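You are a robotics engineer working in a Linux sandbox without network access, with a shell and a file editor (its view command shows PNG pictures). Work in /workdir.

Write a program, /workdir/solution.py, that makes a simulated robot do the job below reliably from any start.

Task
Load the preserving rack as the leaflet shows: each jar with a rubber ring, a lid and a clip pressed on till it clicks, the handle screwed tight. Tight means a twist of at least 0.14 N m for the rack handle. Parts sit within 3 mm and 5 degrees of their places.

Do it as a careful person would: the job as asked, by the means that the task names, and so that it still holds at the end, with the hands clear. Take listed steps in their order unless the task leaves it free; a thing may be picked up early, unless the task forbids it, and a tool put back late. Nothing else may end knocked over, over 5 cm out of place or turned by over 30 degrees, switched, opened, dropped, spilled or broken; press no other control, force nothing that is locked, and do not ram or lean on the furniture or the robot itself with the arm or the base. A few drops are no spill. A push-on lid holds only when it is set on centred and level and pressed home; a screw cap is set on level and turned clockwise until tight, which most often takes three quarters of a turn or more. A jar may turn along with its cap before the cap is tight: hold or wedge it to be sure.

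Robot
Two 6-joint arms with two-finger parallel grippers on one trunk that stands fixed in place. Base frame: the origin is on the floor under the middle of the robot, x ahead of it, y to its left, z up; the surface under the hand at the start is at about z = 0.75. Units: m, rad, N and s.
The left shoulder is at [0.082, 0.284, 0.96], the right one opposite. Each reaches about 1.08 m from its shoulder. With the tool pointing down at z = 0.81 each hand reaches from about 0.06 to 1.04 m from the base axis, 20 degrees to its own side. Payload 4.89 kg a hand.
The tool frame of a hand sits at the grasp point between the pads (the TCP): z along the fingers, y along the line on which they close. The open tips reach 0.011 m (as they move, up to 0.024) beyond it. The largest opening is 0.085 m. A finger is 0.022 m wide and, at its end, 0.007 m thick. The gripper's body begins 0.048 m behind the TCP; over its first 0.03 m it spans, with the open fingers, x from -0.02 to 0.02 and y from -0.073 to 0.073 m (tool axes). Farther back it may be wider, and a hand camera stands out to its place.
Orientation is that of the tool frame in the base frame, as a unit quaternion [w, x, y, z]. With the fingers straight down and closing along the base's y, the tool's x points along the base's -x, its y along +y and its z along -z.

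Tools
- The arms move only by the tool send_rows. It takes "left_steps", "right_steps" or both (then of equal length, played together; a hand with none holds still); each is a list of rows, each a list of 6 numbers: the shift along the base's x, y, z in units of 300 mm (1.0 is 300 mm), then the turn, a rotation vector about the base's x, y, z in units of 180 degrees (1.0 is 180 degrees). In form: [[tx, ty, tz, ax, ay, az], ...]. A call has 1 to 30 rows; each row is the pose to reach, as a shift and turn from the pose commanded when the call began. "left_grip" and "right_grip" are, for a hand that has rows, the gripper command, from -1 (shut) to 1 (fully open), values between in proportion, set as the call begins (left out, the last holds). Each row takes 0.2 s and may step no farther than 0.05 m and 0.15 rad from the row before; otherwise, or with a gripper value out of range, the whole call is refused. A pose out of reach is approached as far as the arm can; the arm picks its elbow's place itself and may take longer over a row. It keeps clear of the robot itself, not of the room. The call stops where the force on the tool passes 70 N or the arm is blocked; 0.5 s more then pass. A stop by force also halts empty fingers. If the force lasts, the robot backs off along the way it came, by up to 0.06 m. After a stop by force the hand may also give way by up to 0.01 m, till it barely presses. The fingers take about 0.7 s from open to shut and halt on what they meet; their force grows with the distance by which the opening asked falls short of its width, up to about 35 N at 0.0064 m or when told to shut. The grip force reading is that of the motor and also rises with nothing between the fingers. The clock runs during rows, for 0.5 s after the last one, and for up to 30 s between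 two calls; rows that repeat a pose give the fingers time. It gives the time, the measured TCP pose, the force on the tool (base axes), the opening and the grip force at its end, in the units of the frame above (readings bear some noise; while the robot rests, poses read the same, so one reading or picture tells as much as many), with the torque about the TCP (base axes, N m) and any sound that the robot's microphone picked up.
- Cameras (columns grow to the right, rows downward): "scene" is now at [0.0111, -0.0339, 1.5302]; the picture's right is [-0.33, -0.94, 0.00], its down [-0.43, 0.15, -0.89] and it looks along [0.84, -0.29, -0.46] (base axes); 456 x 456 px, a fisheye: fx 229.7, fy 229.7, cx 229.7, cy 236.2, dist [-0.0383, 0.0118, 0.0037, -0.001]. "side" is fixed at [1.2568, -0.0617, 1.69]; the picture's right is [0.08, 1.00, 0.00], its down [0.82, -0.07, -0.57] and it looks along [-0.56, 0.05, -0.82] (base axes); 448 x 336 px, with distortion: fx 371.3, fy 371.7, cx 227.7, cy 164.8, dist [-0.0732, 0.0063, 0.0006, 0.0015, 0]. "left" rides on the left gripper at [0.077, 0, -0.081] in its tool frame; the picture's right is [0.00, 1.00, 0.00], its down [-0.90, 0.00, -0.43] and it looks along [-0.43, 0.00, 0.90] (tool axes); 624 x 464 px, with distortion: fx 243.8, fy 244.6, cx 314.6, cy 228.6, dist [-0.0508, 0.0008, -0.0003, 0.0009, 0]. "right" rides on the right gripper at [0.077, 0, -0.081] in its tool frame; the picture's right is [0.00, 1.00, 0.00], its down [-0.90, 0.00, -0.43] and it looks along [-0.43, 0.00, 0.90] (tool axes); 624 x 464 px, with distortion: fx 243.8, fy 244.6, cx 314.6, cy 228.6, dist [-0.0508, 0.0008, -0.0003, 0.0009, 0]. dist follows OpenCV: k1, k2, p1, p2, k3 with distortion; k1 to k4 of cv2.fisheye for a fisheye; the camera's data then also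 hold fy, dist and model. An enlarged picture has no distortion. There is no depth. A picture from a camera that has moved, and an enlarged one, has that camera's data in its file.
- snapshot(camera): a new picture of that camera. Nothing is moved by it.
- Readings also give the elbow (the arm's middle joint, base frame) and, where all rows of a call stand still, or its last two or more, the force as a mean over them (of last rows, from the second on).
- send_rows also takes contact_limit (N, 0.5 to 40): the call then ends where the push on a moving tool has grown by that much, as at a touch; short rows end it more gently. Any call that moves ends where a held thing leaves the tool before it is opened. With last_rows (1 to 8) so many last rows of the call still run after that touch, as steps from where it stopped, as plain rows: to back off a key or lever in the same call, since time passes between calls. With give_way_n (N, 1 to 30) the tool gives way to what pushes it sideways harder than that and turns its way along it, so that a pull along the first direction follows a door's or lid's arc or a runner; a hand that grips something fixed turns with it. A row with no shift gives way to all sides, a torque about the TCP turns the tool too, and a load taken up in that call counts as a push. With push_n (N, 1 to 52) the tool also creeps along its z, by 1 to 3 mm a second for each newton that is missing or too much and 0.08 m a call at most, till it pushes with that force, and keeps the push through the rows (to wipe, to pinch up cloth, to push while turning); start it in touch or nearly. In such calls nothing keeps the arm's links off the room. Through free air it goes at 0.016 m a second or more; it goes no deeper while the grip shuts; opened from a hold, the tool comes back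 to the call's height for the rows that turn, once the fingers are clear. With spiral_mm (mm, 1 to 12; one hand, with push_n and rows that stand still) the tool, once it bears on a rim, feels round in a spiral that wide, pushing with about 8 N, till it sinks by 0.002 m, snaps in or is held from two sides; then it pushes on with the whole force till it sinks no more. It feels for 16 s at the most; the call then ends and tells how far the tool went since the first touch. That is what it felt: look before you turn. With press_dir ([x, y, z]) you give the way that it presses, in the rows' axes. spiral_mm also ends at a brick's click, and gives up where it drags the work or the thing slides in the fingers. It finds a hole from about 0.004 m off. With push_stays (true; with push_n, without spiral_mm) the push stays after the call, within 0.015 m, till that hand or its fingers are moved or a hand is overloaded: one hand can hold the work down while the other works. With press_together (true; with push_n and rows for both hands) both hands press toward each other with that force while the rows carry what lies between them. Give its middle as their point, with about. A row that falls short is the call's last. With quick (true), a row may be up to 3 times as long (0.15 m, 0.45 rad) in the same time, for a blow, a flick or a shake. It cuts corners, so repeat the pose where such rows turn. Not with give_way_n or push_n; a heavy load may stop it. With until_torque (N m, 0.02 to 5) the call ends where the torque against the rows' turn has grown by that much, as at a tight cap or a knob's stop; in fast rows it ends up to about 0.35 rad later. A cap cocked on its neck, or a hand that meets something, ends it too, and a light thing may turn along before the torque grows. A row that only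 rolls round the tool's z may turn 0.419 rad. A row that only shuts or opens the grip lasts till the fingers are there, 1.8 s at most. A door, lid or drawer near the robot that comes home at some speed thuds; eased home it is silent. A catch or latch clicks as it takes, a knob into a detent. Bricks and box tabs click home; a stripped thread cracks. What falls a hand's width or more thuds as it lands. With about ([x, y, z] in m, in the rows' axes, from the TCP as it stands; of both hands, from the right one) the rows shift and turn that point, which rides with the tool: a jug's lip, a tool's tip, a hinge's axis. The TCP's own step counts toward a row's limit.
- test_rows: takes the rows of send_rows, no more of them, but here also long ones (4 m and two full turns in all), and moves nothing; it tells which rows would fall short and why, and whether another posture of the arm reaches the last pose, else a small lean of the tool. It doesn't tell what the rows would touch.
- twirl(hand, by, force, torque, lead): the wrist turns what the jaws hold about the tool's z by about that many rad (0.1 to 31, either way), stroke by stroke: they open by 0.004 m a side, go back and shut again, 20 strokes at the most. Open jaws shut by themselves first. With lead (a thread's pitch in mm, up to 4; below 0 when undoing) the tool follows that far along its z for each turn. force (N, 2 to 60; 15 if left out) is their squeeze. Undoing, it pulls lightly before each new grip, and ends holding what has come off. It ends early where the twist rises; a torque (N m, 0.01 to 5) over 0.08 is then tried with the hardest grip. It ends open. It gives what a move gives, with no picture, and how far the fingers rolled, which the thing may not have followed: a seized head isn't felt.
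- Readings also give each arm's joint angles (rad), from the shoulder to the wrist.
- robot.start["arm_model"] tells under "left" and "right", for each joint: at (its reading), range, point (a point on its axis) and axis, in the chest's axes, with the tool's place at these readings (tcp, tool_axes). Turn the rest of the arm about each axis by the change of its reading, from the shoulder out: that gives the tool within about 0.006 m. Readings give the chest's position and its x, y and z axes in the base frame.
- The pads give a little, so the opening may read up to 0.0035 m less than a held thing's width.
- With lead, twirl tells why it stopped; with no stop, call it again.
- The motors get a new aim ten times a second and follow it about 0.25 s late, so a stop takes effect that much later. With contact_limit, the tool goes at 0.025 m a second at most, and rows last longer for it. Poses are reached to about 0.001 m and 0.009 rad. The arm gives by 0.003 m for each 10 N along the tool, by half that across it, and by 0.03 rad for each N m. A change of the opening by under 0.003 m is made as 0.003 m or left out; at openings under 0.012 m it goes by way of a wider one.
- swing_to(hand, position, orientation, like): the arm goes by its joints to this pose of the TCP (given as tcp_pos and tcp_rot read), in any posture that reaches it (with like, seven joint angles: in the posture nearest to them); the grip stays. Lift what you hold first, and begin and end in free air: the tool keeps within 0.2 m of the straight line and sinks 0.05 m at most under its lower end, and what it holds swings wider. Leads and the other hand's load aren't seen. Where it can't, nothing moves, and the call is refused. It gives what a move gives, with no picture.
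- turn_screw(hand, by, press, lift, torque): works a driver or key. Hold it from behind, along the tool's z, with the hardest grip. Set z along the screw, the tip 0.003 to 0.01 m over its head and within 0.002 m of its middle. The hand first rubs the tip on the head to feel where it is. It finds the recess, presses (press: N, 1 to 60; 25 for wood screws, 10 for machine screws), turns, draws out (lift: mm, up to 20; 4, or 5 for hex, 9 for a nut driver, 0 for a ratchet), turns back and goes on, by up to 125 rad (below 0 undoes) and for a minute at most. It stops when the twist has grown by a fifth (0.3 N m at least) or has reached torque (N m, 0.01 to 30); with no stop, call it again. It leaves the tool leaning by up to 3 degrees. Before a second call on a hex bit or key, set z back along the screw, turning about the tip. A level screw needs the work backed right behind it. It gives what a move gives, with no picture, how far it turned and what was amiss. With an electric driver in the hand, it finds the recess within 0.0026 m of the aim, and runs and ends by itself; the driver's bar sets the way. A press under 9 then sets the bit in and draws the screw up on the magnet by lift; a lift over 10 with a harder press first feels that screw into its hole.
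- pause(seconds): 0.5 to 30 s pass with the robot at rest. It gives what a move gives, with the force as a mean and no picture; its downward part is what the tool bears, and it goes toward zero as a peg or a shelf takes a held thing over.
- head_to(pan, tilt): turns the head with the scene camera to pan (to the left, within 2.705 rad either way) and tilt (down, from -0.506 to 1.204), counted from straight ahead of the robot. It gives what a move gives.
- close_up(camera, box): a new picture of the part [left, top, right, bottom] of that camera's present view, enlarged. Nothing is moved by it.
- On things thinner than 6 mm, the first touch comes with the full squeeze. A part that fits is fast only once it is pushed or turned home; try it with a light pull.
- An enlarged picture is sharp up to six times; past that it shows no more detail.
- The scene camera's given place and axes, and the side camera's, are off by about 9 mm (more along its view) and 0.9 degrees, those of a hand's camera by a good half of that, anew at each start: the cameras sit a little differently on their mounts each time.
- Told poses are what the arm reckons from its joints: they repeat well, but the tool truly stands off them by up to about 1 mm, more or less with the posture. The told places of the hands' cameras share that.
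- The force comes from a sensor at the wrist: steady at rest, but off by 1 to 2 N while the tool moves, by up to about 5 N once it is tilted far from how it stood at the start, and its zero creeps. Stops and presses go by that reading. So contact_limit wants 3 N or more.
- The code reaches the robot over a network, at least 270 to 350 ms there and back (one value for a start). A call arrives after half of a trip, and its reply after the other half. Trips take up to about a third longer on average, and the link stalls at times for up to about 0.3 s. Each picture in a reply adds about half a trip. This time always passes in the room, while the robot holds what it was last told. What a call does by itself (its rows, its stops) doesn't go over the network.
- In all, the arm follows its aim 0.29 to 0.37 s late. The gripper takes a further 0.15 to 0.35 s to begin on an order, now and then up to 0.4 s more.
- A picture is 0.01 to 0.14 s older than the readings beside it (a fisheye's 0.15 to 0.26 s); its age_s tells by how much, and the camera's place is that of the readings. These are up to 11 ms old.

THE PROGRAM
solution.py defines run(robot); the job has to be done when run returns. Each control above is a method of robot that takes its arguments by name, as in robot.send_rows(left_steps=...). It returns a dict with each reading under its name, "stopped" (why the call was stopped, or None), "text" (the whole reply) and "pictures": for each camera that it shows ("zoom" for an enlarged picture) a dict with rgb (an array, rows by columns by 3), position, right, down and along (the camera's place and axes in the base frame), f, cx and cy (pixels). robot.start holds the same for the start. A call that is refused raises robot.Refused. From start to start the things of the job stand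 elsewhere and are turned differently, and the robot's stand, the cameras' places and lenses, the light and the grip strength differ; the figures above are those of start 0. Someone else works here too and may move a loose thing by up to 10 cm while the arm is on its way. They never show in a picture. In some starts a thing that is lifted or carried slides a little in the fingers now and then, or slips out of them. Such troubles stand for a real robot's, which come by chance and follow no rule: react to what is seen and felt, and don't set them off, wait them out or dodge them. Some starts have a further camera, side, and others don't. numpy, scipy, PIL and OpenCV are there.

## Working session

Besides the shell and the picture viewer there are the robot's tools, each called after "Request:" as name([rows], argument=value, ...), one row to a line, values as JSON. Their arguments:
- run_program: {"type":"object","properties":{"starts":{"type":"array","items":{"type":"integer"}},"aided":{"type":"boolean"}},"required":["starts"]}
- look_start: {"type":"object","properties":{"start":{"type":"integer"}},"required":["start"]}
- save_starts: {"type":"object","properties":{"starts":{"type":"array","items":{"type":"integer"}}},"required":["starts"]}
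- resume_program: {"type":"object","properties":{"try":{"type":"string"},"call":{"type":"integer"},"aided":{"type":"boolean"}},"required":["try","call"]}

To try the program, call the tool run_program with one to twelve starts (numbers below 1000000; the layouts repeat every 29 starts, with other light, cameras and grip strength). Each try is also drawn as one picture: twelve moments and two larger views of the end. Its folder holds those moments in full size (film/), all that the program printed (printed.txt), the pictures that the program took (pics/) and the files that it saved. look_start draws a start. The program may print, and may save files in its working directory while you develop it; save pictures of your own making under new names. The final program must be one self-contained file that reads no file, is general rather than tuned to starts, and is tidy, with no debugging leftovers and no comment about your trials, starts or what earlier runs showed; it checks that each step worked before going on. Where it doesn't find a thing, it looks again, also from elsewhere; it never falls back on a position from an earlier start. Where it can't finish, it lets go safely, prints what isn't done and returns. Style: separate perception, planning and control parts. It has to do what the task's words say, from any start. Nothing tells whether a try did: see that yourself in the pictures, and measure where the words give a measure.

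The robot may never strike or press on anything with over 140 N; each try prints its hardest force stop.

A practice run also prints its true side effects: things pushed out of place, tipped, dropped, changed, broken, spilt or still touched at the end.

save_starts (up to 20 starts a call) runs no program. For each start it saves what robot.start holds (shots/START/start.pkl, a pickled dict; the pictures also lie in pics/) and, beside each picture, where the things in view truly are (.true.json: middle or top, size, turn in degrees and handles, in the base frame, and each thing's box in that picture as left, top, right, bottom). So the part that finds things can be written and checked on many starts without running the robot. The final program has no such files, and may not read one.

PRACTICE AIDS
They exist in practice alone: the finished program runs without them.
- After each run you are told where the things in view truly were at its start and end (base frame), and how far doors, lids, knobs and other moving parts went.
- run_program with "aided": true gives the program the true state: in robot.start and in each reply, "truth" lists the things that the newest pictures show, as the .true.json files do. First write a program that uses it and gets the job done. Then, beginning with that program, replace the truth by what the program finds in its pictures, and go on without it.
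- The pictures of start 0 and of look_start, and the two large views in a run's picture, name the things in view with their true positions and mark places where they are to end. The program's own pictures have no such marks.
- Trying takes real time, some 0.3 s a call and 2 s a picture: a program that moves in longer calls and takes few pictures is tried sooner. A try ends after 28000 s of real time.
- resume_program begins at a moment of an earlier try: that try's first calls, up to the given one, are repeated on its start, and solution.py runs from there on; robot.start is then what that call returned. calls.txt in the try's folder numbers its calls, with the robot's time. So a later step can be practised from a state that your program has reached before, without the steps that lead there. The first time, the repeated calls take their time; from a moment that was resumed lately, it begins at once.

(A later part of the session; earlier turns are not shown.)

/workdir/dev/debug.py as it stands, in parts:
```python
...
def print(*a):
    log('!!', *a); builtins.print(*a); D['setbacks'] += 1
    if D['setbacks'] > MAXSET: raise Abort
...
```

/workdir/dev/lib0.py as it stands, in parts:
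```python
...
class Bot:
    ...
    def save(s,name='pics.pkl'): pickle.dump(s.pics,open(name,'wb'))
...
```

Request:
run_program(starts=[136,137,138,139,140,141,142,143,144,145,146,147])

```text
start 136: the program ran to its end; ended at 1616 s after 551 calls; force stops 0; side effects: none; picture: runs/034_start136/film.png
truly, at the start (base frame, m): plum jar middle [0.731, 0.132, 0.804], turned 66.0 degrees; rubber ring middle [0.725, -0.35, 0.77], turned -90.0 degrees; glass lid middle [0.704, -0.526, 0.766], turned 59.0 degrees; plum jar middle [0.803, 0.009, 0.804], turned -62.0 degrees; rubber ring middle [0.805, -0.35, 0.77], turned -90.0 degrees; glass lid middle [0.805, -0.435, 0.768], turned -90.0 degrees; plum jar middle [0.892, 0.032, 0.804], turned -172.0 degrees; rubber ring middle [0.885, -0.35, 0.77], turned -90.0 degrees; glass lid middle [0.795, -0.532, 0.765], turned 14.0 degrees; plum jar middle [0.965, -0.015, 0.804], turned -90.0 degrees; rubber ring middle [0.965, -0.35, 0.77], turned -90.0 degrees; glass lid middle [0.896, -0.524, 0.767], turned 55.0 degrees; spring clip middle [0.661, -0.139, 0.763], turned -105.0 degrees; spring clip middle [0.974, 0.062, 0.769], turned 165.0 degrees; spring clip middle [0.966, 0.14, 0.769], turned -32.0 degrees; spring clip middle [0.815, 0.109, 0.769], turned -26.0 degrees
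truly, at the end (base frame, m): plum jar middle [0.927, -0.225, 0.809], turned 69.0 degrees; rubber ring middle [0.926, -0.135, 0.843], turned -163.0 degrees; glass lid middle [0.836, -0.133, 0.851], turned 107.0 degrees; plum jar middle [0.927, -0.135, 0.809], turned -63.0 degrees; rubber ring middle [0.836, -0.133, 0.843], turned -88.0 degrees; glass lid middle [0.926, -0.135, 0.851], turned -88.0 degrees; plum jar middle [0.835, -0.133, 0.809], turned 158.0 degrees; rubber ring middle [0.927, -0.226, 0.843], turned -89.0 degrees; glass lid middle [0.928, -0.225, 0.851], turned 43.0 degrees; plum jar middle [0.835, -0.227, 0.809], turned -89.0 degrees; rubber ring middle [0.835, -0.227, 0.843], turned -88.0 degrees; glass lid middle [0.835, -0.227, 0.851], turned 87.0 degrees; spring clip middle [0.835, -0.133, 0.853], turned 90.0 degrees; spring clip middle [0.835, -0.227, 0.853], turned -90.0 degrees; spring clip middle [0.927, -0.225, 0.853], turned -90.0 degrees; spring clip middle [0.927, -0.135, 0.853], turned -91.0 degrees
jar 4: the jar is no longer where it was
clip 1: the clip slipped out of the fingers
clip 3: the clip slipped out of the fingers
The rack is loaded.

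start 137: the program ran to its end; ended at 1465 s after 493 calls; force stops 0; side effects: none; picture: runs/034_start137/film.png
truly, at the start (base frame, m): plum jar middle [0.705, 0.205, 0.804], turned -148.0 degrees; rubber ring middle [0.725, -0.25, 0.77], turned -90.0 degrees; glass lid middle [0.715, -0.147, 0.768], turned 114.0 degrees; plum jar middle [0.805, 0.085, 0.804], turned -90.0 degrees; rubber ring middle [0.805, -0.25, 0.77], turned -90.0 degrees; glass lid middle [0.931, -0.408, 0.768], turned 176.0 degrees; plum jar middle [0.879, 0.077, 0.804], turned 110.0 degrees; rubber ring middle [0.885, -0.25, 0.77], turned -90.0 degrees; glass lid middle [0.843, -0.339, 0.768], turned -41.0 degrees; plum jar middle [0.965, 0.085, 0.804], turned -90.0 degrees; rubber ring middle [0.965, -0.25, 0.77], turned -90.0 degrees; glass lid middle [1.015, -0.391, 0.767], turned -78.0 degrees; spring clip middle [0.652, 0.063, 0.757], turned 76.0 degrees; spring clip middle [0.846, 0.2, 0.769], turned 174.0 degrees; spring clip middle [0.913, 0.251, 0.769], turned -20.0 degrees; spring clip middle [0.914, 0.193, 0.769], turned 97.0 degrees
truly, at the end (base frame, m): plum jar middle [0.927, -0.033, 0.809], turned -178.0 degrees; rubber ring middle [0.927, -0.034, 0.843], turned -148.0 degrees; glass lid middle [0.927, -0.033, 0.851], turned 114.0 degrees; plum jar middle [0.926, -0.125, 0.809], turned -91.0 degrees; rubber ring middle [0.833, -0.034, 0.843], turned -88.0 degrees; glass lid middle [0.927, -0.124, 0.851], turned 177.0 degrees; plum jar middle [0.834, -0.033, 0.809], turned 111.0 degrees; rubber ring middle [0.926, -0.125, 0.843], turned -149.0 degrees; glass lid middle [0.835, -0.033, 0.851], turned -39.0 degrees; plum jar middle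 [0.834, -0.126, 0.809], turned -122.0 degrees; rubber ring middle [0.834, -0.126, 0.843], turned -86.0 degrees; glass lid middle [0.835, -0.127, 0.851], turned -18.0 degrees; spring clip middle [0.834, -0.033, 0.853], turned -89.0 degrees; spring clip middle [0.927, -0.033, 0.853], turned 89.0 degrees; spring clip middle [0.926, -0.125, 0.853], turned -90.0 degrees; spring clip middle [0.834, -0.126, 0.853], turned -90.0 degrees
The rack is loaded.

start 138: the program ran to its end; ended at 1382 s after 491 calls; force stops 0; side effects: none; picture: runs/034_start138/film.png
truly, at the start (base frame, m): plum jar middle [0.589, 0.082, 0.792], turned 114.0 degrees; rubber ring middle [0.675, -0.35, 0.77], turned -90.0 degrees; glass lid middle [0.715, -0.511, 0.768], turned 28.0 degrees; plum jar middle [0.755, -0.015, 0.804], turned -90.0 degrees; rubber ring middle [0.755, -0.35, 0.77], turned -90.0 degrees; glass lid middle [0.755, -0.435, 0.768], turned -90.0 degrees; plum jar middle [0.835, -0.015, 0.804], turned -90.0 degrees; rubber ring middle [0.835, -0.35, 0.77], turned -90.0 degrees; glass lid middle [0.829, -0.505, 0.768], turned 97.0 degrees; plum jar middle [0.915, -0.015, 0.804], turned -90.0 degrees; rubber ring middle [0.915, -0.35, 0.77], turned -90.0 degrees; glass lid middle [0.925, -0.487, 0.768], turned -124.0 degrees; spring clip middle [0.691, 0.1, 0.769], turned -173.0 degrees; spring clip middle [0.843, 0.069, 0.769], turned 134.0 degrees; spring clip middle [0.955, 0.158, 0.757], turned 136.0 degrees; spring clip middle [0.842, 0.148, 0.769], turned -124.0 degrees
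truly, at the end (base frame, m): plum jar middle [0.783, -0.135, 0.809], turned 114.0 degrees; rubber ring middle [0.783, -0.227, 0.843], turned -90.0 degrees; glass lid middle [0.783, -0.136, 0.851], turned 29.0 degrees; plum jar middle [0.874, -0.135, 0.809], turned -92.0 degrees; rubber ring middle [0.874, -0.135, 0.843], turned -88.0 degrees; glass lid middle [0.783, -0.226, 0.851], turned -87.0 degrees; plum jar middle [0.874, -0.226, 0.809], turned -89.0 degrees; rubber ring middle [0.875, -0.226, 0.843], turned -88.0 degrees; glass lid middle [0.875, -0.225, 0.851], turned 97.0 degrees; plum jar middle [0.783, -0.227, 0.809], turned -89.0 degrees; rubber ring middle [0.783, -0.136, 0.843], turned -88.0 degrees; glass lid middle [0.873, -0.135, 0.851], turned -173.0 degrees; spring clip middle [0.874, -0.135, 0.853], turned 89.0 degrees; spring clip middle [0.783, -0.135, 0.853], turned -90.0 degrees; spring clip middle [0.783, -0.227, 0.853], turned -90.0 degrees; spring clip middle [0.874, -0.226, 0.853], turned 90.0 degrees
The rack is loaded.

start 139: the program ran to its end; ended at 1545 s after 475 calls; force stops 0; side effects: none; picture: runs/034_start139/film.png
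truly, at the start (base frame, m): plum jar middle [0.543, 0.216, 0.777], turned -91.0 degrees; rubber ring middle [0.675, -0.2, 0.77], turned -90.0 degrees; glass lid middle [0.605, 0.004, 0.763], turned -54.0 degrees; plum jar middle [0.755, 0.135, 0.804], turned -90.0 degrees; rubber ring middle [0.755, -0.2, 0.77], turned -90.0 degrees; glass lid middle [0.859, -0.377, 0.766], turned 26.0 degrees; plum jar middle [0.835, 0.135, 0.804], turned -90.0 degrees; rubber ring middle [0.835, -0.2, 0.77], turned -90.0 degrees; glass lid middle [0.917, -0.282, 0.768], turned 52.0 degrees; plum jar middle [0.915, 0.135, 0.804], turned -90.0 degrees; rubber ring middle [0.915, -0.2, 0.77], turned -90.0 degrees; glass lid middle [0.953, -0.371, 0.764], turned 157.0 degrees; spring clip middle [0.613, 0.091, 0.763], turned 89.0 degrees; spring clip middle [0.808, 0.279, 0.769], turned 167.0 degrees; spring clip middle [0.939, 0.262, 0.769], turned -54.0 degrees; spring clip middle [0.915, 0.215, 0.782], turned 0.0 degrees
truly, at the end (base frame, m): plum jar middle [0.785, -0.077, 0.809], turned -94.0 degrees; rubber ring middle [0.876, 0.016, 0.843], turned -31.0 degrees; glass lid middle [0.876, 0.016, 0.851], turned -174.0 degrees; plum jar middle [0.876, 0.017, 0.809], turned -136.0 degrees; rubber ring middle [0.876, -0.075, 0.843], turned -88.0 degrees; glass lid middle [0.785, -0.076, 0.851], turned 55.0 degrees; plum jar middle [0.875, -0.075, 0.809], turned -150.0 degrees; rubber ring middle [0.785, -0.077, 0.843], turned -89.0 degrees; glass lid middle [0.875, -0.075, 0.851], turned 53.0 degrees; plum jar middle [0.785, 0.016, 0.809], turned -89.0 degrees; rubber ring middle [0.785, 0.016, 0.843], turned -92.0 degrees; glass lid middle [0.786, 0.016, 0.851], turned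 -179.0 degrees; spring clip middle [0.785, 0.016, 0.853], turned -90.0 degrees; spring clip middle [0.875, -0.075, 0.853], turned -89.0 degrees; spring clip middle [0.785, -0.077, 0.853], turned -91.0 degrees; spring clip middle [0.876, 0.017, 0.853], turned 90.0 degrees
clip 2: the fingers did not get hold of the clip
clip 2: the clip is no longer where it was
clip 4: the fingers can't get at a clip
The rack is loaded.

start 140: the program ran to its end; ended at 1590 s after 542 calls; force stops 0; side effects: none; picture: runs/034_start140/film.png
truly, at the start (base frame, m): plum jar middle [0.716, 0.085, 0.804], turned 70.0 degrees; rubber ring middle [0.725, -0.3, 0.77], turned -90.0 degrees; glass lid middle [0.768, -0.486, 0.764], turned -118.0 degrees; plum jar middle [0.805, 0.035, 0.804], turned -90.0 degrees; rubber ring middle [0.805, -0.3, 0.77], turned -90.0 degrees; glass lid middle [0.849, -0.476, 0.767], turned 1.0 degrees; plum jar middle [0.875, 0.026, 0.804], turned 171.0 degrees; rubber ring middle [0.885, -0.3, 0.77], turned -90.0 degrees; glass lid middle [0.852, -0.376, 0.768], turned 175.0 degrees; plum jar middle [0.965, 0.035, 0.804], turned -90.0 degrees; rubber ring middle [0.965, -0.3, 0.77], turned -90.0 degrees; glass lid middle [0.991, -0.405, 0.768], turned -6.0 degrees; spring clip middle [0.638, -0.209, 0.757], turned 94.0 degrees; spring clip middle [0.82, 0.17, 0.769], turned 70.0 degrees; spring clip middle [1.009, 0.182, 0.767], turned 23.0 degrees; spring clip middle [0.903, 0.186, 0.769], turned -118.0 degrees
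truly, at the end (base frame, m): plum jar middle [0.923, -0.084, 0.809], turned 26.0 degrees; rubber ring middle [0.924, -0.175, 0.843], turned -136.0 degrees; glass lid middle [0.924, -0.085, 0.851], turned -57.0 degrees; plum jar middle [0.924, -0.176, 0.809], turned -89.0 degrees; rubber ring middle [0.831, -0.083, 0.843], turned -90.0 degrees; glass lid middle [0.831, -0.175, 0.851], turned 29.0 degrees; plum jar middle [0.831, -0.084, 0.809], turned -173.0 degrees; rubber ring middle [0.923, -0.084, 0.843], turned 14.0 degrees; glass lid middle [0.924, -0.175, 0.851], turned 174.0 degrees; plum jar middle [0.831, -0.176, 0.809], turned -107.0 degrees; rubber ring middle [0.831, -0.176, 0.843], turned -91.0 degrees; glass lid middle [0.832, -0.084, 0.851], turned -6.0 degrees; spring clip middle [0.831, -0.084, 0.853], turned -88.0 degrees; spring clip middle [0.924, -0.176, 0.853], turned -89.0 degrees; spring clip middle [0.831, -0.176, 0.853], turned -90.0 degrees; spring clip middle [0.923, -0.084, 0.853], turned 90.0 degrees
clip 2: the clip is no longer where it was
The rack is loaded.

start 141: the program ran to its end; ended at 1516 s after 511 calls; force stops 0; side effects: none; picture: runs/034_start141/film.png
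truly, at the start (base frame, m): plum jar middle [0.696, 0.144, 0.804], turned -130.0 degrees; rubber ring middle [0.675, -0.35, 0.77], turned -90.0 degrees; glass lid middle [0.559, -0.307, 0.756], turned -152.0 degrees; plum jar middle [0.755, -0.015, 0.804], turned -90.0 degrees; rubber ring middle [0.755, -0.35, 0.77], turned -90.0 degrees; glass lid middle [0.827, -0.51, 0.768], turned -25.0 degrees; plum jar middle [0.832, -0.025, 0.804], turned 147.0 degrees; rubber ring middle [0.835, -0.35, 0.77], turned -90.0 degrees; glass lid middle [0.835, -0.435, 0.768], turned -90.0 degrees; plum jar middle [0.923, -0.005, 0.804], turned 47.0 degrees; rubber ring middle [0.915, -0.35, 0.77], turned -90.0 degrees; glass lid middle [0.923, -0.51, 0.768], turned -49.0 degrees; spring clip middle [0.674, -0.115, 0.769], turned 14.0 degrees; spring clip middle [0.902, 0.121, 0.769], turned -122.0 degrees; spring clip middle [0.774, 0.053, 0.769], turned -41.0 degrees; spring clip middle [0.954, 0.121, 0.769], turned 91.0 degrees
truly, at the end (base frame, m): plum jar middle [0.785, -0.134, 0.809], turned -129.0 degrees; rubber ring middle [0.785, -0.225, 0.843], turned -91.0 degrees; glass lid middle [0.877, -0.134, 0.851], turned -152.0 degrees; plum jar middle [0.877, -0.134, 0.809], turned -90.0 degrees; rubber ring middle [0.877, -0.134, 0.843], turned -89.0 degrees; glass lid middle [0.786, -0.133, 0.851], turned -23.0 degrees; plum jar middle [0.876, -0.225, 0.809], turned 152.0 degrees; rubber ring middle [0.785, -0.133, 0.843], turned -93.0 degrees; glass lid middle [0.786, -0.226, 0.851], turned -88.0 degrees; plum jar middle [0.785, -0.225, 0.809], turned 47.0 degrees; rubber ring middle [0.877, -0.225, 0.843], turned -89.0 degrees; glass lid middle [0.876, -0.224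, 0.851], turned -47.0 degrees; spring clip middle [0.876, -0.225, 0.853], turned -89.0 degrees; spring clip middle [0.785, -0.225, 0.853], turned -90.0 degrees; spring clip middle [0.877, -0.134, 0.853], turned -91.0 degrees; spring clip middle [0.785, -0.134, 0.853], turned -90.0 degrees
jar 2: the jar slipped out of the fingers
clip 4: the fingers can't get at a clip
clip 4: the fingers can't get at a clip
clip 4: the clip is no longer where it was
The rack is loaded.

start 142: the program ran to its end; ended at 1682 s after 519 calls; force stops 0; side effects: none; picture: runs/034_start142/film.png
truly, at the start (base frame, m): plum jar middle [0.66, -0.122, 0.804], turned -89.0 degrees; rubber ring middle [0.675, -0.2, 0.77], turned -90.0 degrees; glass lid middle [0.667, -0.302, 0.768], turned 110.0 degrees; plum jar middle [0.755, 0.135, 0.804], turned -90.0 degrees; rubber ring middle [0.755, -0.2, 0.77], turned -90.0 degrees; glass lid middle [0.747, -0.358, 0.768], turned -90.0 degrees; plum jar middle [0.835, 0.135, 0.804], turned -90.0 degrees; rubber ring middle [0.835, -0.2, 0.77], turned -90.0 degrees; glass lid middle [0.831, -0.352, 0.768], turned -166.0 degrees; plum jar middle [0.909, 0.125, 0.804], turned 172.0 degrees; rubber ring middle [0.915, -0.2, 0.77], turned -90.0 degrees; glass lid middle [0.931, -0.279, 0.768], turned 33.0 degrees; spring clip middle [0.583, 0.004, 0.757], turned 129.0 degrees; spring clip middle [0.755, 0.215, 0.782], turned 0.0 degrees; spring clip middle [0.737, 0.317, 0.767], turned 91.0 degrees; spring clip middle [0.813, 0.271, 0.769], turned -161.0 degrees
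truly, at the end (base frame, m): plum jar middle [0.877, 0.015, 0.809], turned -73.0 degrees; rubber ring middle [0.877, 0.015, 0.843], turned -32.0 degrees; glass lid middle [0.786, 0.016, 0.851], turned 112.0 degrees; plum jar middle [0.877, -0.075, 0.809], turned -85.0 degrees; rubber ring middle [0.876, -0.074, 0.843], turned -86.0 degrees; glass lid middle [0.877, 0.015, 0.851], turned -89.0 degrees; plum jar middle [0.785, 0.016, 0.809], turned -87.0 degrees; rubber ring middle [0.786, 0.016, 0.843], turned -91.0 degrees; glass lid middle [0.785, -0.076, 0.851], turned -163.0 degrees; plum jar middle [0.785, -0.076, 0.809], turned 172.0 degrees; rubber ring middle [0.785, -0.076, 0.843], turned -90.0 degrees; glass lid middle [0.876, -0.074, 0.851], turned 34.0 degrees; spring clip middle [0.785, 0.016, 0.853], turned -90.0 degrees; spring clip middle [0.785, -0.076, 0.853], turned -91.0 degrees; spring clip middle [0.877, -0.075, 0.853], turned 90.0 degrees; spring clip middle [0.877, 0.015, 0.853], turned -91.0 degrees
clip 1: the clip is no longer where it was
The rack is loaded.

start 143: the program ran to its end; ended at 1496 s after 526 calls; force stops 0; side effects: none; picture: runs/034_start143/film.png
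truly, at the start (base frame, m): plum jar middle [0.597, -0.23, 0.792], turned -157.0 degrees; rubber ring middle [0.675, -0.3, 0.77], turned -90.0 degrees; glass lid middle [0.608, -0.14, 0.763], turned 82.0 degrees; plum jar middle [0.753, 0.053, 0.804], turned 132.0 degrees; rubber ring middle [0.755, -0.3, 0.77], turned -90.0 degrees; glass lid middle [0.755, -0.385, 0.768], turned -90.0 degrees; plum jar middle [0.835, 0.035, 0.804], turned -90.0 degrees; rubber ring middle [0.835, -0.3, 0.77], turned -90.0 degrees; glass lid middle [0.878, -0.386, 0.768], turned -120.0 degrees; plum jar middle [0.915, 0.035, 0.804], turned -90.0 degrees; rubber ring middle [0.915, -0.3, 0.77], turned -90.0 degrees; glass lid middle [0.765, -0.477, 0.766], turned 18.0 degrees; spring clip middle [0.618, 0.111, 0.765], turned -90.0 degrees; spring clip middle [0.748, 0.181, 0.769], turned 122.0 degrees; spring clip middle [0.914, 0.213, 0.767], turned 68.0 degrees; spring clip middle [0.838, 0.194, 0.769], turned 92.0 degrees
truly, at the end (base frame, m): plum jar middle [0.877, -0.085, 0.809], turned -155.0 degrees; rubber ring middle [0.784, -0.176, 0.843], turned -90.0 degrees; glass lid middle [0.785, -0.085, 0.851], turned 81.0 degrees; plum jar middle [0.877, -0.175, 0.809], turned 129.0 degrees; rubber ring middle [0.877, -0.086, 0.843], turned -88.0 degrees; glass lid middle [0.878, -0.085, 0.851], turned -88.0 degrees; plum jar middle [0.785, -0.085, 0.809], turned -90.0 degrees; rubber ring middle [0.784, -0.085, 0.843], turned -92.0 degrees; glass lid middle [0.877, -0.175, 0.851], turned -123.0 degrees; plum jar middle [0.784, -0.176, 0.809], turned -106.0 degrees; rubber ring middle [0.877, -0.176, 0.843], turned -88.0 degrees; glass lid middle [0.785, -0.177, 0.851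], turned 54.0 degrees; spring clip middle [0.877, -0.175, 0.853], turned -89.0 degrees; spring clip middle [0.877, -0.085, 0.853], turned 89.0 degrees; spring clip middle [0.784, -0.176, 0.853], turned -90.0 degrees; spring clip middle [0.785, -0.085, 0.853], turned -90.0 degrees
clip 2: the clip slipped out of the fingers
The rack is loaded.

start 144: the program ran to its end; ended at 1499 s after 499 calls; force stops 0; side effects: none; picture: runs/034_start144/film.png
truly, at the start (base frame, m): plum jar middle [0.675, 0.077, 0.804], turned 13.0 degrees; rubber ring middle [0.675, -0.2, 0.77], turned -90.0 degrees; glass lid middle [0.502, -0.251, 0.756], turned -121.0 degrees; plum jar middle [0.755, 0.135, 0.804], turned -90.0 degrees; rubber ring middle [0.755, -0.2, 0.77], turned -90.0 degrees; glass lid middle [0.765, -0.367, 0.768], turned -168.0 degrees; plum jar middle [0.866, 0.138, 0.804], turned -179.0 degrees; rubber ring middle [0.835, -0.2, 0.77], turned -90.0 degrees; glass lid middle [0.953, -0.366, 0.765], turned -106.0 degrees; plum jar middle [0.939, 0.141, 0.804], turned -71.0 degrees; rubber ring middle [0.915, -0.2, 0.77], turned -90.0 degrees; glass lid middle [0.945, -0.286, 0.768], turned 95.0 degrees; spring clip middle [0.637, 0.255, 0.769], turned 124.0 degrees; spring clip middle [0.897, 0.282, 0.769], turned -33.0 degrees; spring clip middle [0.745, 0.252, 0.769], turned 122.0 degrees; spring clip middle [0.821, 0.278, 0.769], turned -128.0 degrees
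truly, at the end (base frame, m): plum jar middle [0.877, -0.076, 0.809], turned 127.0 degrees; rubber ring middle [0.876, 0.016, 0.843], turned -30.0 degrees; glass lid middle [0.876, 0.016, 0.851], turned -75.0 degrees; plum jar middle [0.876, 0.016, 0.809], turned -75.0 degrees; rubber ring middle [0.878, -0.076, 0.843], turned -87.0 degrees; glass lid middle [0.878, -0.077, 0.851], turned 102.0 degrees; plum jar middle [0.785, 0.016, 0.809], turned -178.0 degrees; rubber ring middle [0.786, -0.076, 0.843], turned -86.0 degrees; glass lid middle [0.786, -0.076, 0.851], turned -84.0 degrees; plum jar middle [0.785, -0.076, 0.809], turned -72.0 degrees; rubber ring middle [0.785, 0.015, 0.843], turned -89.0 degrees; glass lid middle [0.786, 0.016, 0.851], turned 92.0 degrees; spring clip middle [0.785, 0.016, 0.853], turned -89.0 degrees; spring clip middle [0.877, -0.076, 0.853], turned -90.0 degrees; spring clip middle [0.785, -0.076, 0.853], turned 90.0 degrees; spring clip middle [0.876, 0.016, 0.853], turned -91.0 degrees
jar 3: the jar slipped out of the fingers
clip 4: the clip slipped out of the fingers
The rack is loaded.

start 145: the program ran to its end; ended at 1613 s after 513 calls; force stops 0; side effects: none; picture: runs/034_start145/film.png
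truly, at the start (base frame, m): plum jar middle [0.642, 0.131, 0.804], turned 134.0 degrees; rubber ring middle [0.675, -0.2, 0.77], turned -90.0 degrees; glass lid middle [0.567, -0.169, 0.756], turned -153.0 degrees; plum jar middle [0.755, 0.135, 0.804], turned -90.0 degrees; rubber ring middle [0.755, -0.2, 0.77], turned -90.0 degrees; glass lid middle [0.806, -0.328, 0.768], turned -172.0 degrees; plum jar middle [0.835, 0.135, 0.804], turned -90.0 degrees; rubber ring middle [0.835, -0.2, 0.77], turned -90.0 degrees; glass lid middle [0.938, -0.381, 0.765], turned 76.0 degrees; plum jar middle [0.934, 0.138, 0.804], turned -76.0 degrees; rubber ring middle [0.915, -0.2, 0.77], turned -90.0 degrees; glass lid middle [0.915, -0.285, 0.768], turned -90.0 degrees; spring clip middle [0.631, 0.24, 0.769], turned 107.0 degrees; spring clip middle [0.768, 0.312, 0.768], turned -70.0 degrees; spring clip middle [0.744, 0.202, 0.769], turned 175.0 degrees; spring clip middle [0.93, 0.261, 0.769], turned -22.0 degrees
truly, at the end (base frame, m): plum jar middle [0.876, 0.015, 0.809], turned 150.0 degrees; rubber ring middle [0.876, 0.015, 0.843], turned -31.0 degrees; glass lid middle [0.875, 0.015, 0.851], turned -156.0 degrees; plum jar middle [0.877, -0.076, 0.809], turned -89.0 degrees; rubber ring middle [0.878, -0.076, 0.843], turned -89.0 degrees; glass lid middle [0.787, 0.015, 0.851], turned -172.0 degrees; plum jar middle [0.786, 0.015, 0.809], turned -89.0 degrees; rubber ring middle [0.786, -0.076, 0.843], turned -92.0 degrees; glass lid middle [0.786, -0.076, 0.851], turned 106.0 degrees; plum jar middle [0.786, -0.077, 0.809], turned -76.0 degrees; rubber ring middle [0.786, 0.015, 0.843], turned -85.0 degrees; glass lid middle [0.878, -0.075, 0.851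], turned -89.0 degrees; spring clip middle [0.786, -0.077, 0.853], turned -90.0 degrees; spring clip middle [0.876, 0.015, 0.853], turned 90.0 degrees; spring clip middle [0.786, 0.015, 0.853], turned -89.0 degrees; spring clip middle [0.877, -0.076, 0.853], turned -89.0 degrees
clip 1: the clip slipped out of the fingers
The rack is loaded.

start 146: the program ran to its end; ended at 1641 s after 548 calls; force stops 0; side effects: none; picture: runs/034_start146/film.png
truly, at the start (base frame, m): plum jar middle [0.566, 0.205, 0.776], turned 90.0 degrees; rubber ring middle [0.675, -0.25, 0.77], turned -90.0 degrees; glass lid middle [0.669, -0.388, 0.768], turned 47.0 degrees; plum jar middle [0.755, 0.085, 0.804], turned -90.0 degrees; rubber ring middle [0.755, -0.25, 0.77], turned -90.0 degrees; glass lid middle [0.855, -0.405, 0.768], turned 90.0 degrees; plum jar middle [0.835, 0.085, 0.804], turned -90.0 degrees; rubber ring middle [0.835, -0.25, 0.77], turned -90.0 degrees; glass lid middle [0.835, -0.335, 0.768], turned -90.0 degrees; plum jar middle [0.915, 0.085, 0.804], turned -90.0 degrees; rubber ring middle [0.915, -0.25, 0.77], turned -90.0 degrees; glass lid middle [0.925, -0.394, 0.768], turned -97.0 degrees; spring clip middle [0.617, -0.007, 0.764], turned -143.0 degrees; spring clip middle [0.85, 0.221, 0.769], turned -154.0 degrees; spring clip middle [0.939, 0.145, 0.769], turned 14.0 degrees; spring clip middle [0.932, 0.209, 0.769], turned 78.0 degrees
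truly, at the end (base frame, m): plum jar middle [0.783, -0.126, 0.809], turned 51.0 degrees; rubber ring middle [0.876, -0.035, 0.843], turned -148.0 degrees; glass lid middle [0.877, -0.034, 0.851], turned -173.0 degrees; plum jar middle [0.877, -0.034, 0.809], turned -95.0 degrees; rubber ring middle [0.784, -0.126, 0.843], turned -90.0 degrees; glass lid middle [0.784, -0.034, 0.851], turned 89.0 degrees; plum jar middle [0.876, -0.125, 0.809], turned -91.0 degrees; rubber ring middle [0.876, -0.125, 0.843], turned -90.0 degrees; glass lid middle [0.876, -0.124, 0.851], turned -91.0 degrees; plum jar middle [0.784, -0.034, 0.809], turned -90.0 degrees; rubber ring middle [0.784, -0.034, 0.843], turned -92.0 degrees; glass lid middle [0.784, -0.125, 0.851], turned -94.0 degrees; spring clip middle [0.876, -0.125, 0.853], turned -90.0 degrees; spring clip middle [0.877, -0.034, 0.853], turned 89.0 degrees; spring clip middle [0.784, -0.034, 0.853], turned -90.0 degrees; spring clip middle [0.783, -0.126, 0.853], turned -90.0 degrees
jar 1: the jar slipped out of the fingers
clip 1: the clip slipped out of the fingers
clip 4: the clip slipped out of the fingers
The rack is loaded.

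start 147: the program ran to its end; ended at 1508 s after 515 calls; force stops 0; side effects: none; picture: runs/034_start147/film.png
truly, at the start (base frame, m): plum jar middle [0.674, -0.215, 0.804], turned -178.0 degrees; rubber ring middle [0.675, -0.3, 0.77], turned -90.0 degrees; glass lid middle [0.536, -0.154, 0.756], turned -9.0 degrees; plum jar middle [0.753, 0.085, 0.804], turned 18.0 degrees; rubber ring middle [0.755, -0.3, 0.77], turned -90.0 degrees; glass lid middle [0.755, -0.385, 0.768], turned -90.0 degrees; plum jar middle [0.835, 0.035, 0.804], turned -90.0 degrees; rubber ring middle [0.835, -0.3, 0.77], turned -90.0 degrees; glass lid middle [0.794, -0.465, 0.768], turned 102.0 degrees; plum jar middle [0.915, 0.035, 0.804], turned -90.0 degrees; rubber ring middle [0.915, -0.3, 0.77], turned -90.0 degrees; glass lid middle [0.95, -0.414, 0.768], turned 173.0 degrees; spring clip middle [0.616, -0.02, 0.765], turned 74.0 degrees; spring clip middle [0.883, 0.215, 0.767], turned 160.0 degrees; spring clip middle [0.797, 0.209, 0.767], turned 106.0 degrees; spring clip middle [0.921, 0.117, 0.769], turned -33.0 degrees
truly, at the end (base frame, m): plum jar middle [0.877, -0.083, 0.809], turned -176.0 degrees; rubber ring middle [0.877, -0.083, 0.843], turned -91.0 degrees; glass lid middle [0.877, -0.083, 0.851], turned -8.0 degrees; plum jar middle [0.877, -0.175, 0.809], turned 16.0 degrees; rubber ring middle [0.785, -0.176, 0.843], turned -88.0 degrees; glass lid middle [0.877, -0.175, 0.851], turned -85.0 degrees; plum jar middle [0.785, -0.084, 0.809], turned -91.0 degrees; rubber ring middle [0.785, -0.084, 0.843], turned -88.0 degrees; glass lid middle [0.786, -0.175, 0.851], turned 102.0 degrees; plum jar middle [0.785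, -0.175, 0.809], turned -88.0 degrees; rubber ring middle [0.877, -0.176, 0.843], turned -89.0 degrees; glass lid middle [0.786, -0.084, 0.851], turned 172.0 degrees; spring clip middle [0.877, -0.083, 0.853], turned -90.0 degrees; spring clip middle [0.785, -0.175, 0.853], turned -90.0 degrees; spring clip middle [0.785, -0.084, 0.853], turned 90.0 degrees; spring clip middle [0.877, -0.175, 0.853], turned -90.0 degrees
The rack is loaded.
```

```bash
cd /workdir; cmp solution.py dev/final_a.py && echo same; wc -l solution.py; python3 -m py_compile solution.py && echo ok; ls runs | tail -15; ls runs/034_start146 runs/034_start146/film; grep -n -i -E "open\(|np\.load|np\.save|imwrite|truth|pickle|debug|start [0-9]|trial" solution.py | head -20
```

```text
same
2243 solution.py
ok
033_start133
033_start134
033_start135
034_start136
034_start137
034_start138
034_start139
034_start140
034_start141
034_start142
034_start143
034_start144
034_start145
034_start146
034_start147
runs/034_start146:
calls.txt
film
film.png
pics
printed.txt
solution.py

runs/034_start146/film:
00_0s.png
01_48s.png
02_109s.png
03_163s.png
04_250s.png
05_357s.png
06_511s.png
07_737s.png
08_1049s.png
09_1229s.png
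10_1437s.png
11_1641s.png
```

```bash
cd /workdir; for d in runs/034_*; do echo "== $d"; cat $d/printed.txt; done
```

```text
== runs/034_start136
jar 4: the jar is no longer where it was
clip 1: the clip slipped out of the fingers
clip 3: the clip slipped out of the fingers
The rack is loaded.
== runs/034_start137
The rack is loaded.
== runs/034_start138
The rack is loaded.
== runs/034_start139
clip 2: the fingers did not get hold of the clip
clip 2: the clip is no longer where it was
clip 4: the fingers can't get at a clip
The rack is loaded.
== runs/034_start140
clip 2: the clip is no longer where it was
The rack is loaded.
== runs/034_start141
jar 2: the jar slipped out of the fingers
clip 4: the fingers can't get at a clip
clip 4: the fingers can't get at a clip
clip 4: the clip is no longer where it was
The rack is loaded.
== runs/034_start142
clip 1: the clip is no longer where it was
The rack is loaded.
== runs/034_start143
clip 2: the clip slipped out of the fingers
The rack is loaded.
== runs/034_start144
jar 3: the jar slipped out of the fingers
clip 4: the clip slipped out of the fingers
The rack is loaded.
== runs/034_start145
clip 1: the clip slipped out of the fingers
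The rack is loaded.
== runs/034_start146
jar 1: the jar slipped out of the fingers
clip 1: the clip slipped out of the fingers
clip 4: the clip slipped out of the fingers
The rack is loaded.
== runs/034_start147
The rack is loaded.
```

View /workdir/runs/034_start146/film.png

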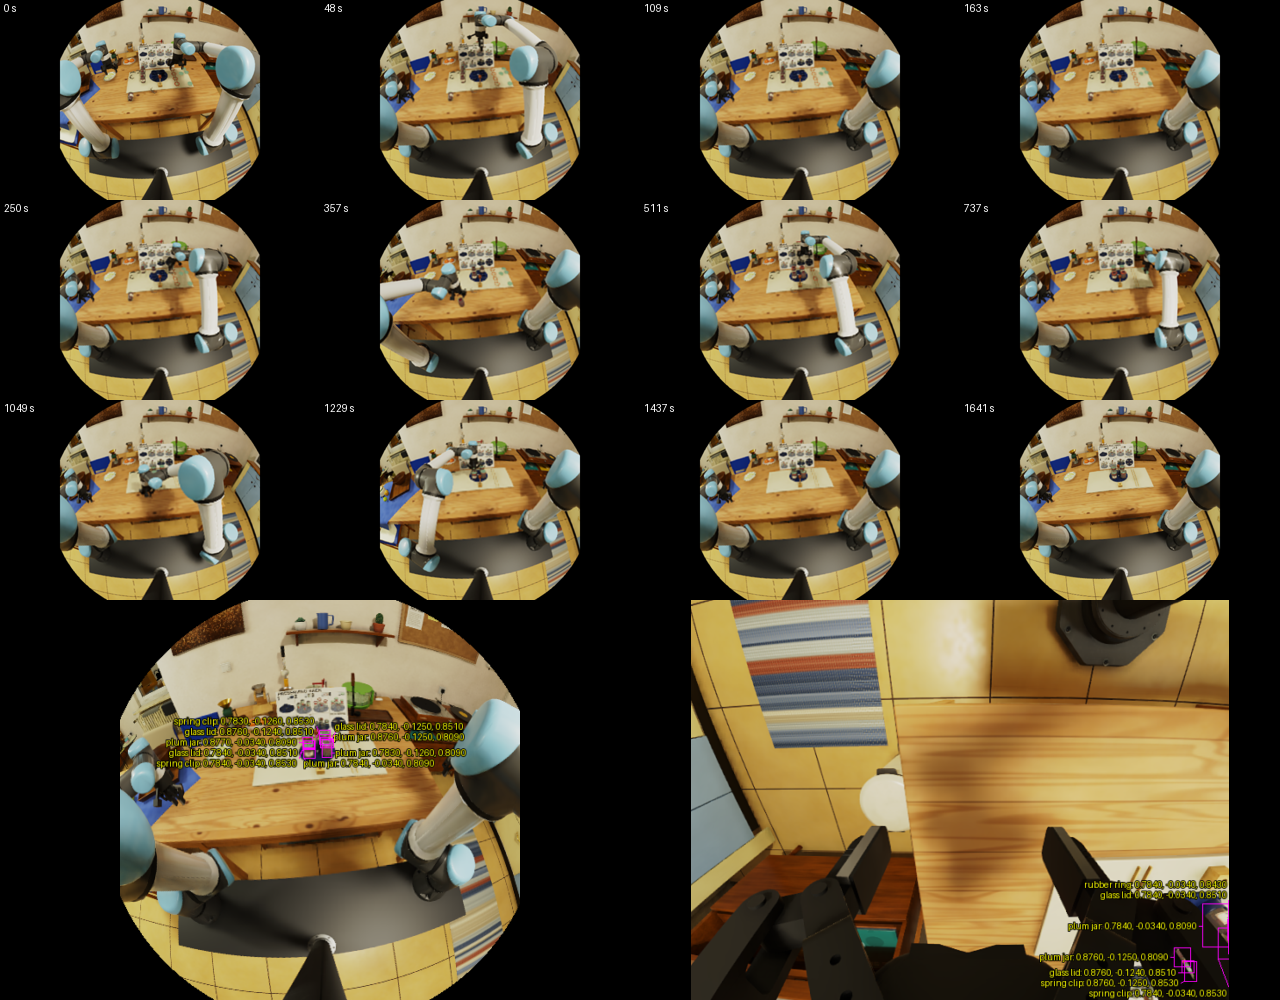

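```bash
cd /workdir; for d in runs/034_*; do echo "== $d"; cmp $d/solution.py solution.py && echo same; grep -n -i twirl $d/calls.txt | tail -4; tail -2 $d/calls.txt; done
```

```text
== runs/034_start136
same
546:546 1545.3 s twirl
547:547 1607.0 s twirl
550 1611.2 s close_up
551 1616.3 s send_rows
== runs/034_start137
same
488:488 1394.4 s twirl
489:489 1454.2 s twirl
492 1459.0 s close_up
493 1464.9 s send_rows
== runs/034_start138
same
486:486 1311.7 s twirl
487:487 1372.1 s twirl
490 1376.7 s close_up
491 1381.8 s send_rows
== runs/034_start139
same
470:470 1473.3 s twirl
471:471 1534.4 s twirl
474 1539.1 s close_up
475 1545.0 s send_rows
== runs/034_start140
same
537:537 1517.6 s twirl
538:538 1579.1 s twirl
541 1583.8 s close_up
542 1589.5 s send_rows
== runs/034_start141
same
506:506 1446.8 s twirl
507:507 1507.1 s twirl
510 1511.3 s close_up
511 1516.3 s send_rows
== runs/034_start142
same
514:514 1608.7 s twirl
515:515 1670.7 s twirl
518 1675.6 s close_up
519 1681.5 s send_rows
== runs/034_start143
same
521:521 1422.2 s twirl
522:522 1484.8 s twirl
525 1490.2 s close_up
526 1495.4 s send_rows
== runs/034_start144
same
494:494 1423.5 s twirl
495:495 1488.1 s twirl
498 1493.2 s close_up
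499 1499.1 s send_rows
== runs/034_start145
same
508:508 1541.9 s twirl
509:509 1602.3 s twirl
512 1607.1 s close_up
513 1612.9 s send_rows
== runs/034_start146
same
543:543 1578.8 s twirl
544:544 1630.3 s twirl
547 1634.8 s close_up
548 1640.5 s send_rows
== runs/034_start147
same
510:510 1436.8 s twirl
511:511 1498.3 s twirl
514 1502.8 s close_up
515 1508.0 s send_rows
```

```bash
cd /workdir; ls runs/034_start146/pics | tail -8; python3 - <<'E'
import glob,os
from PIL import Image, ImageDraw
ds=sorted(glob.glob('runs/034_*'))
W=400
sheet=Image.new('RGB',(W*4,W*3))
for i,d in enumerate(ds):
    fs=sorted(glob.glob(d+'/pics/*zoom*.png'))
    if not fs: print(d,'none'); continue
    im=Image.open(fs[-1]).convert('RGB'); im.thumbnail((W,W))
    ImageDraw.Draw(im).text((4,4),d[-3:],fill=(255,255,0))
    sheet.paste(im,((i%4)*W,(i//4)*W))
sheet.save('/workdir/dev/end_sheet_034.png')
E
grep -n -B3 -A32 "twirl(" solution.py | sed -n 1,110p
```

```text
562_zoom.json
562_zoom.png
569_zoom.json
569_zoom.png
570_zoom.json
570_zoom.png
603_zoom.json
603_zoom.png
1851-        self.ease_off(Z)
1852-        return self.clicked
1853-
1854:    def twirl(self, way, torque):
1855-        """Makes about two turns along the handle's thread, clockwise if the way is 1."""
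1856-        try:
1857:            self.reply = self.robot.twirl(hand=self.side, by=14 * way, lead=1.25 * way,
1858-                                          force=30, torque=torque)
1859-        except self.robot.Refused as refusal:
1860-            raise Setback(f"a turn was refused: {refusal}") from refusal
1861-
1862-    def screw_till_tight(self, torque):
1863-        """Turns what is between the fingers clockwise; tells whether it took this torque."""
1864-        self.thing, self.grip = None, None
1865-        for _ in range(5):
1866:            self.twirl(1, torque)
1867-            if "torque asked for" in self.reply["text"]:
1868-                return True
1869-            if " nothing" in (self.reply["stopped"] or ""):
1870-                break
1871-        return False
1872-
1873-    def unscrew(self, width, torque):
1874-        """Turns what is between the fingers back; tells whether it has come off."""
1875-        for _ in range(4):
1876:            self.twirl(-1, torque)
1877-            if self.holds(width):
1878-                return True
1879-        return False
1880-
1881-
1882-# ======================================================================================
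1883-# The task
1884-# ======================================================================================
1885-PARKING = {"left": pointing((0.42, 0.5, 0.98), -Z, -X),
1886-           "right": pointing((0.42, -0.6, 0.98), -Z, -X)}
1887-# For each look over the bench: the arm, where its camera is, which way it faces, its zone of y.
1888-LOOKOUTS = (("right", (0.72, -0.02, 1.23), -Y, (-0.29, 0.08)),
1889-            ("right", (0.72, -0.34, 1.23), -Y, (-1.0, -0.25)),
1890-            ("left", (0.72, 0.11, 1.23), Y, (0.04, 1.0)))
1891-SIDESTEPS = (0, 0, 0), (-0.11, 0.02, 0), (0.06, -0.02, -0.03)
1892-RING_BITE = 4 * MM      # how far the fingertips go past a ring's underside, if they can
1893-TIGHT = 0.2             # N m, with a margin over what is asked
1894-MOST_SETBACKS = 9       # for one part
1895-MOST_STEPS = 24
1896-MOST_SQUEEZES = 4
1897-
1898-
1899-class Job:
1900-    """Brings the parts to their places in the leaflet's order."""
1901-
1902-    def __init__(self, robot):
1903-        self.arms = {side: Arm(robot, side) for side in PARKING}
1904-        self.busy = self.arms["right"]      # the arm that isn't parked
1905-        self.scene = Scene()
1906-        self.planner = Planner(self.scene, list(self.arms.values()))
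1907-        self.lost = []                      # the things lost from sight since the last search
1908-        self.searches = 0                   # since a search last found all that it was for
```

View /workdir/dev/end_sheet_034.png

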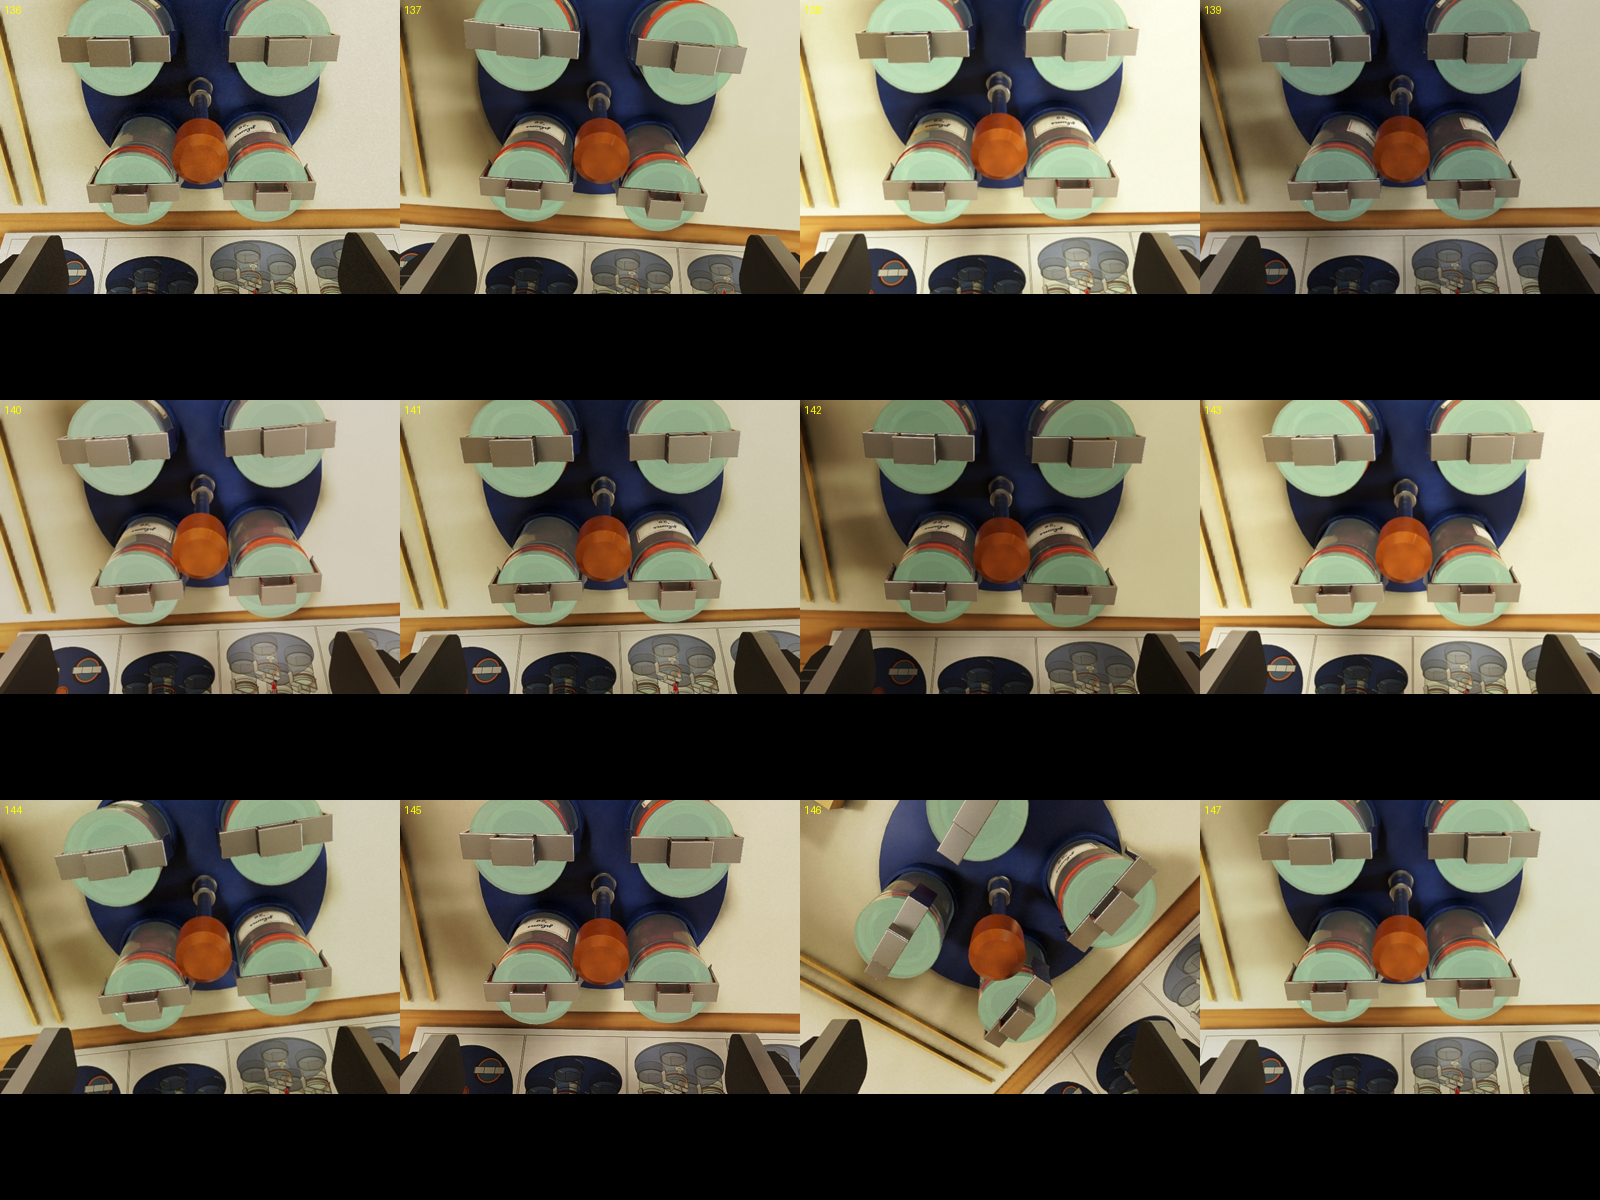

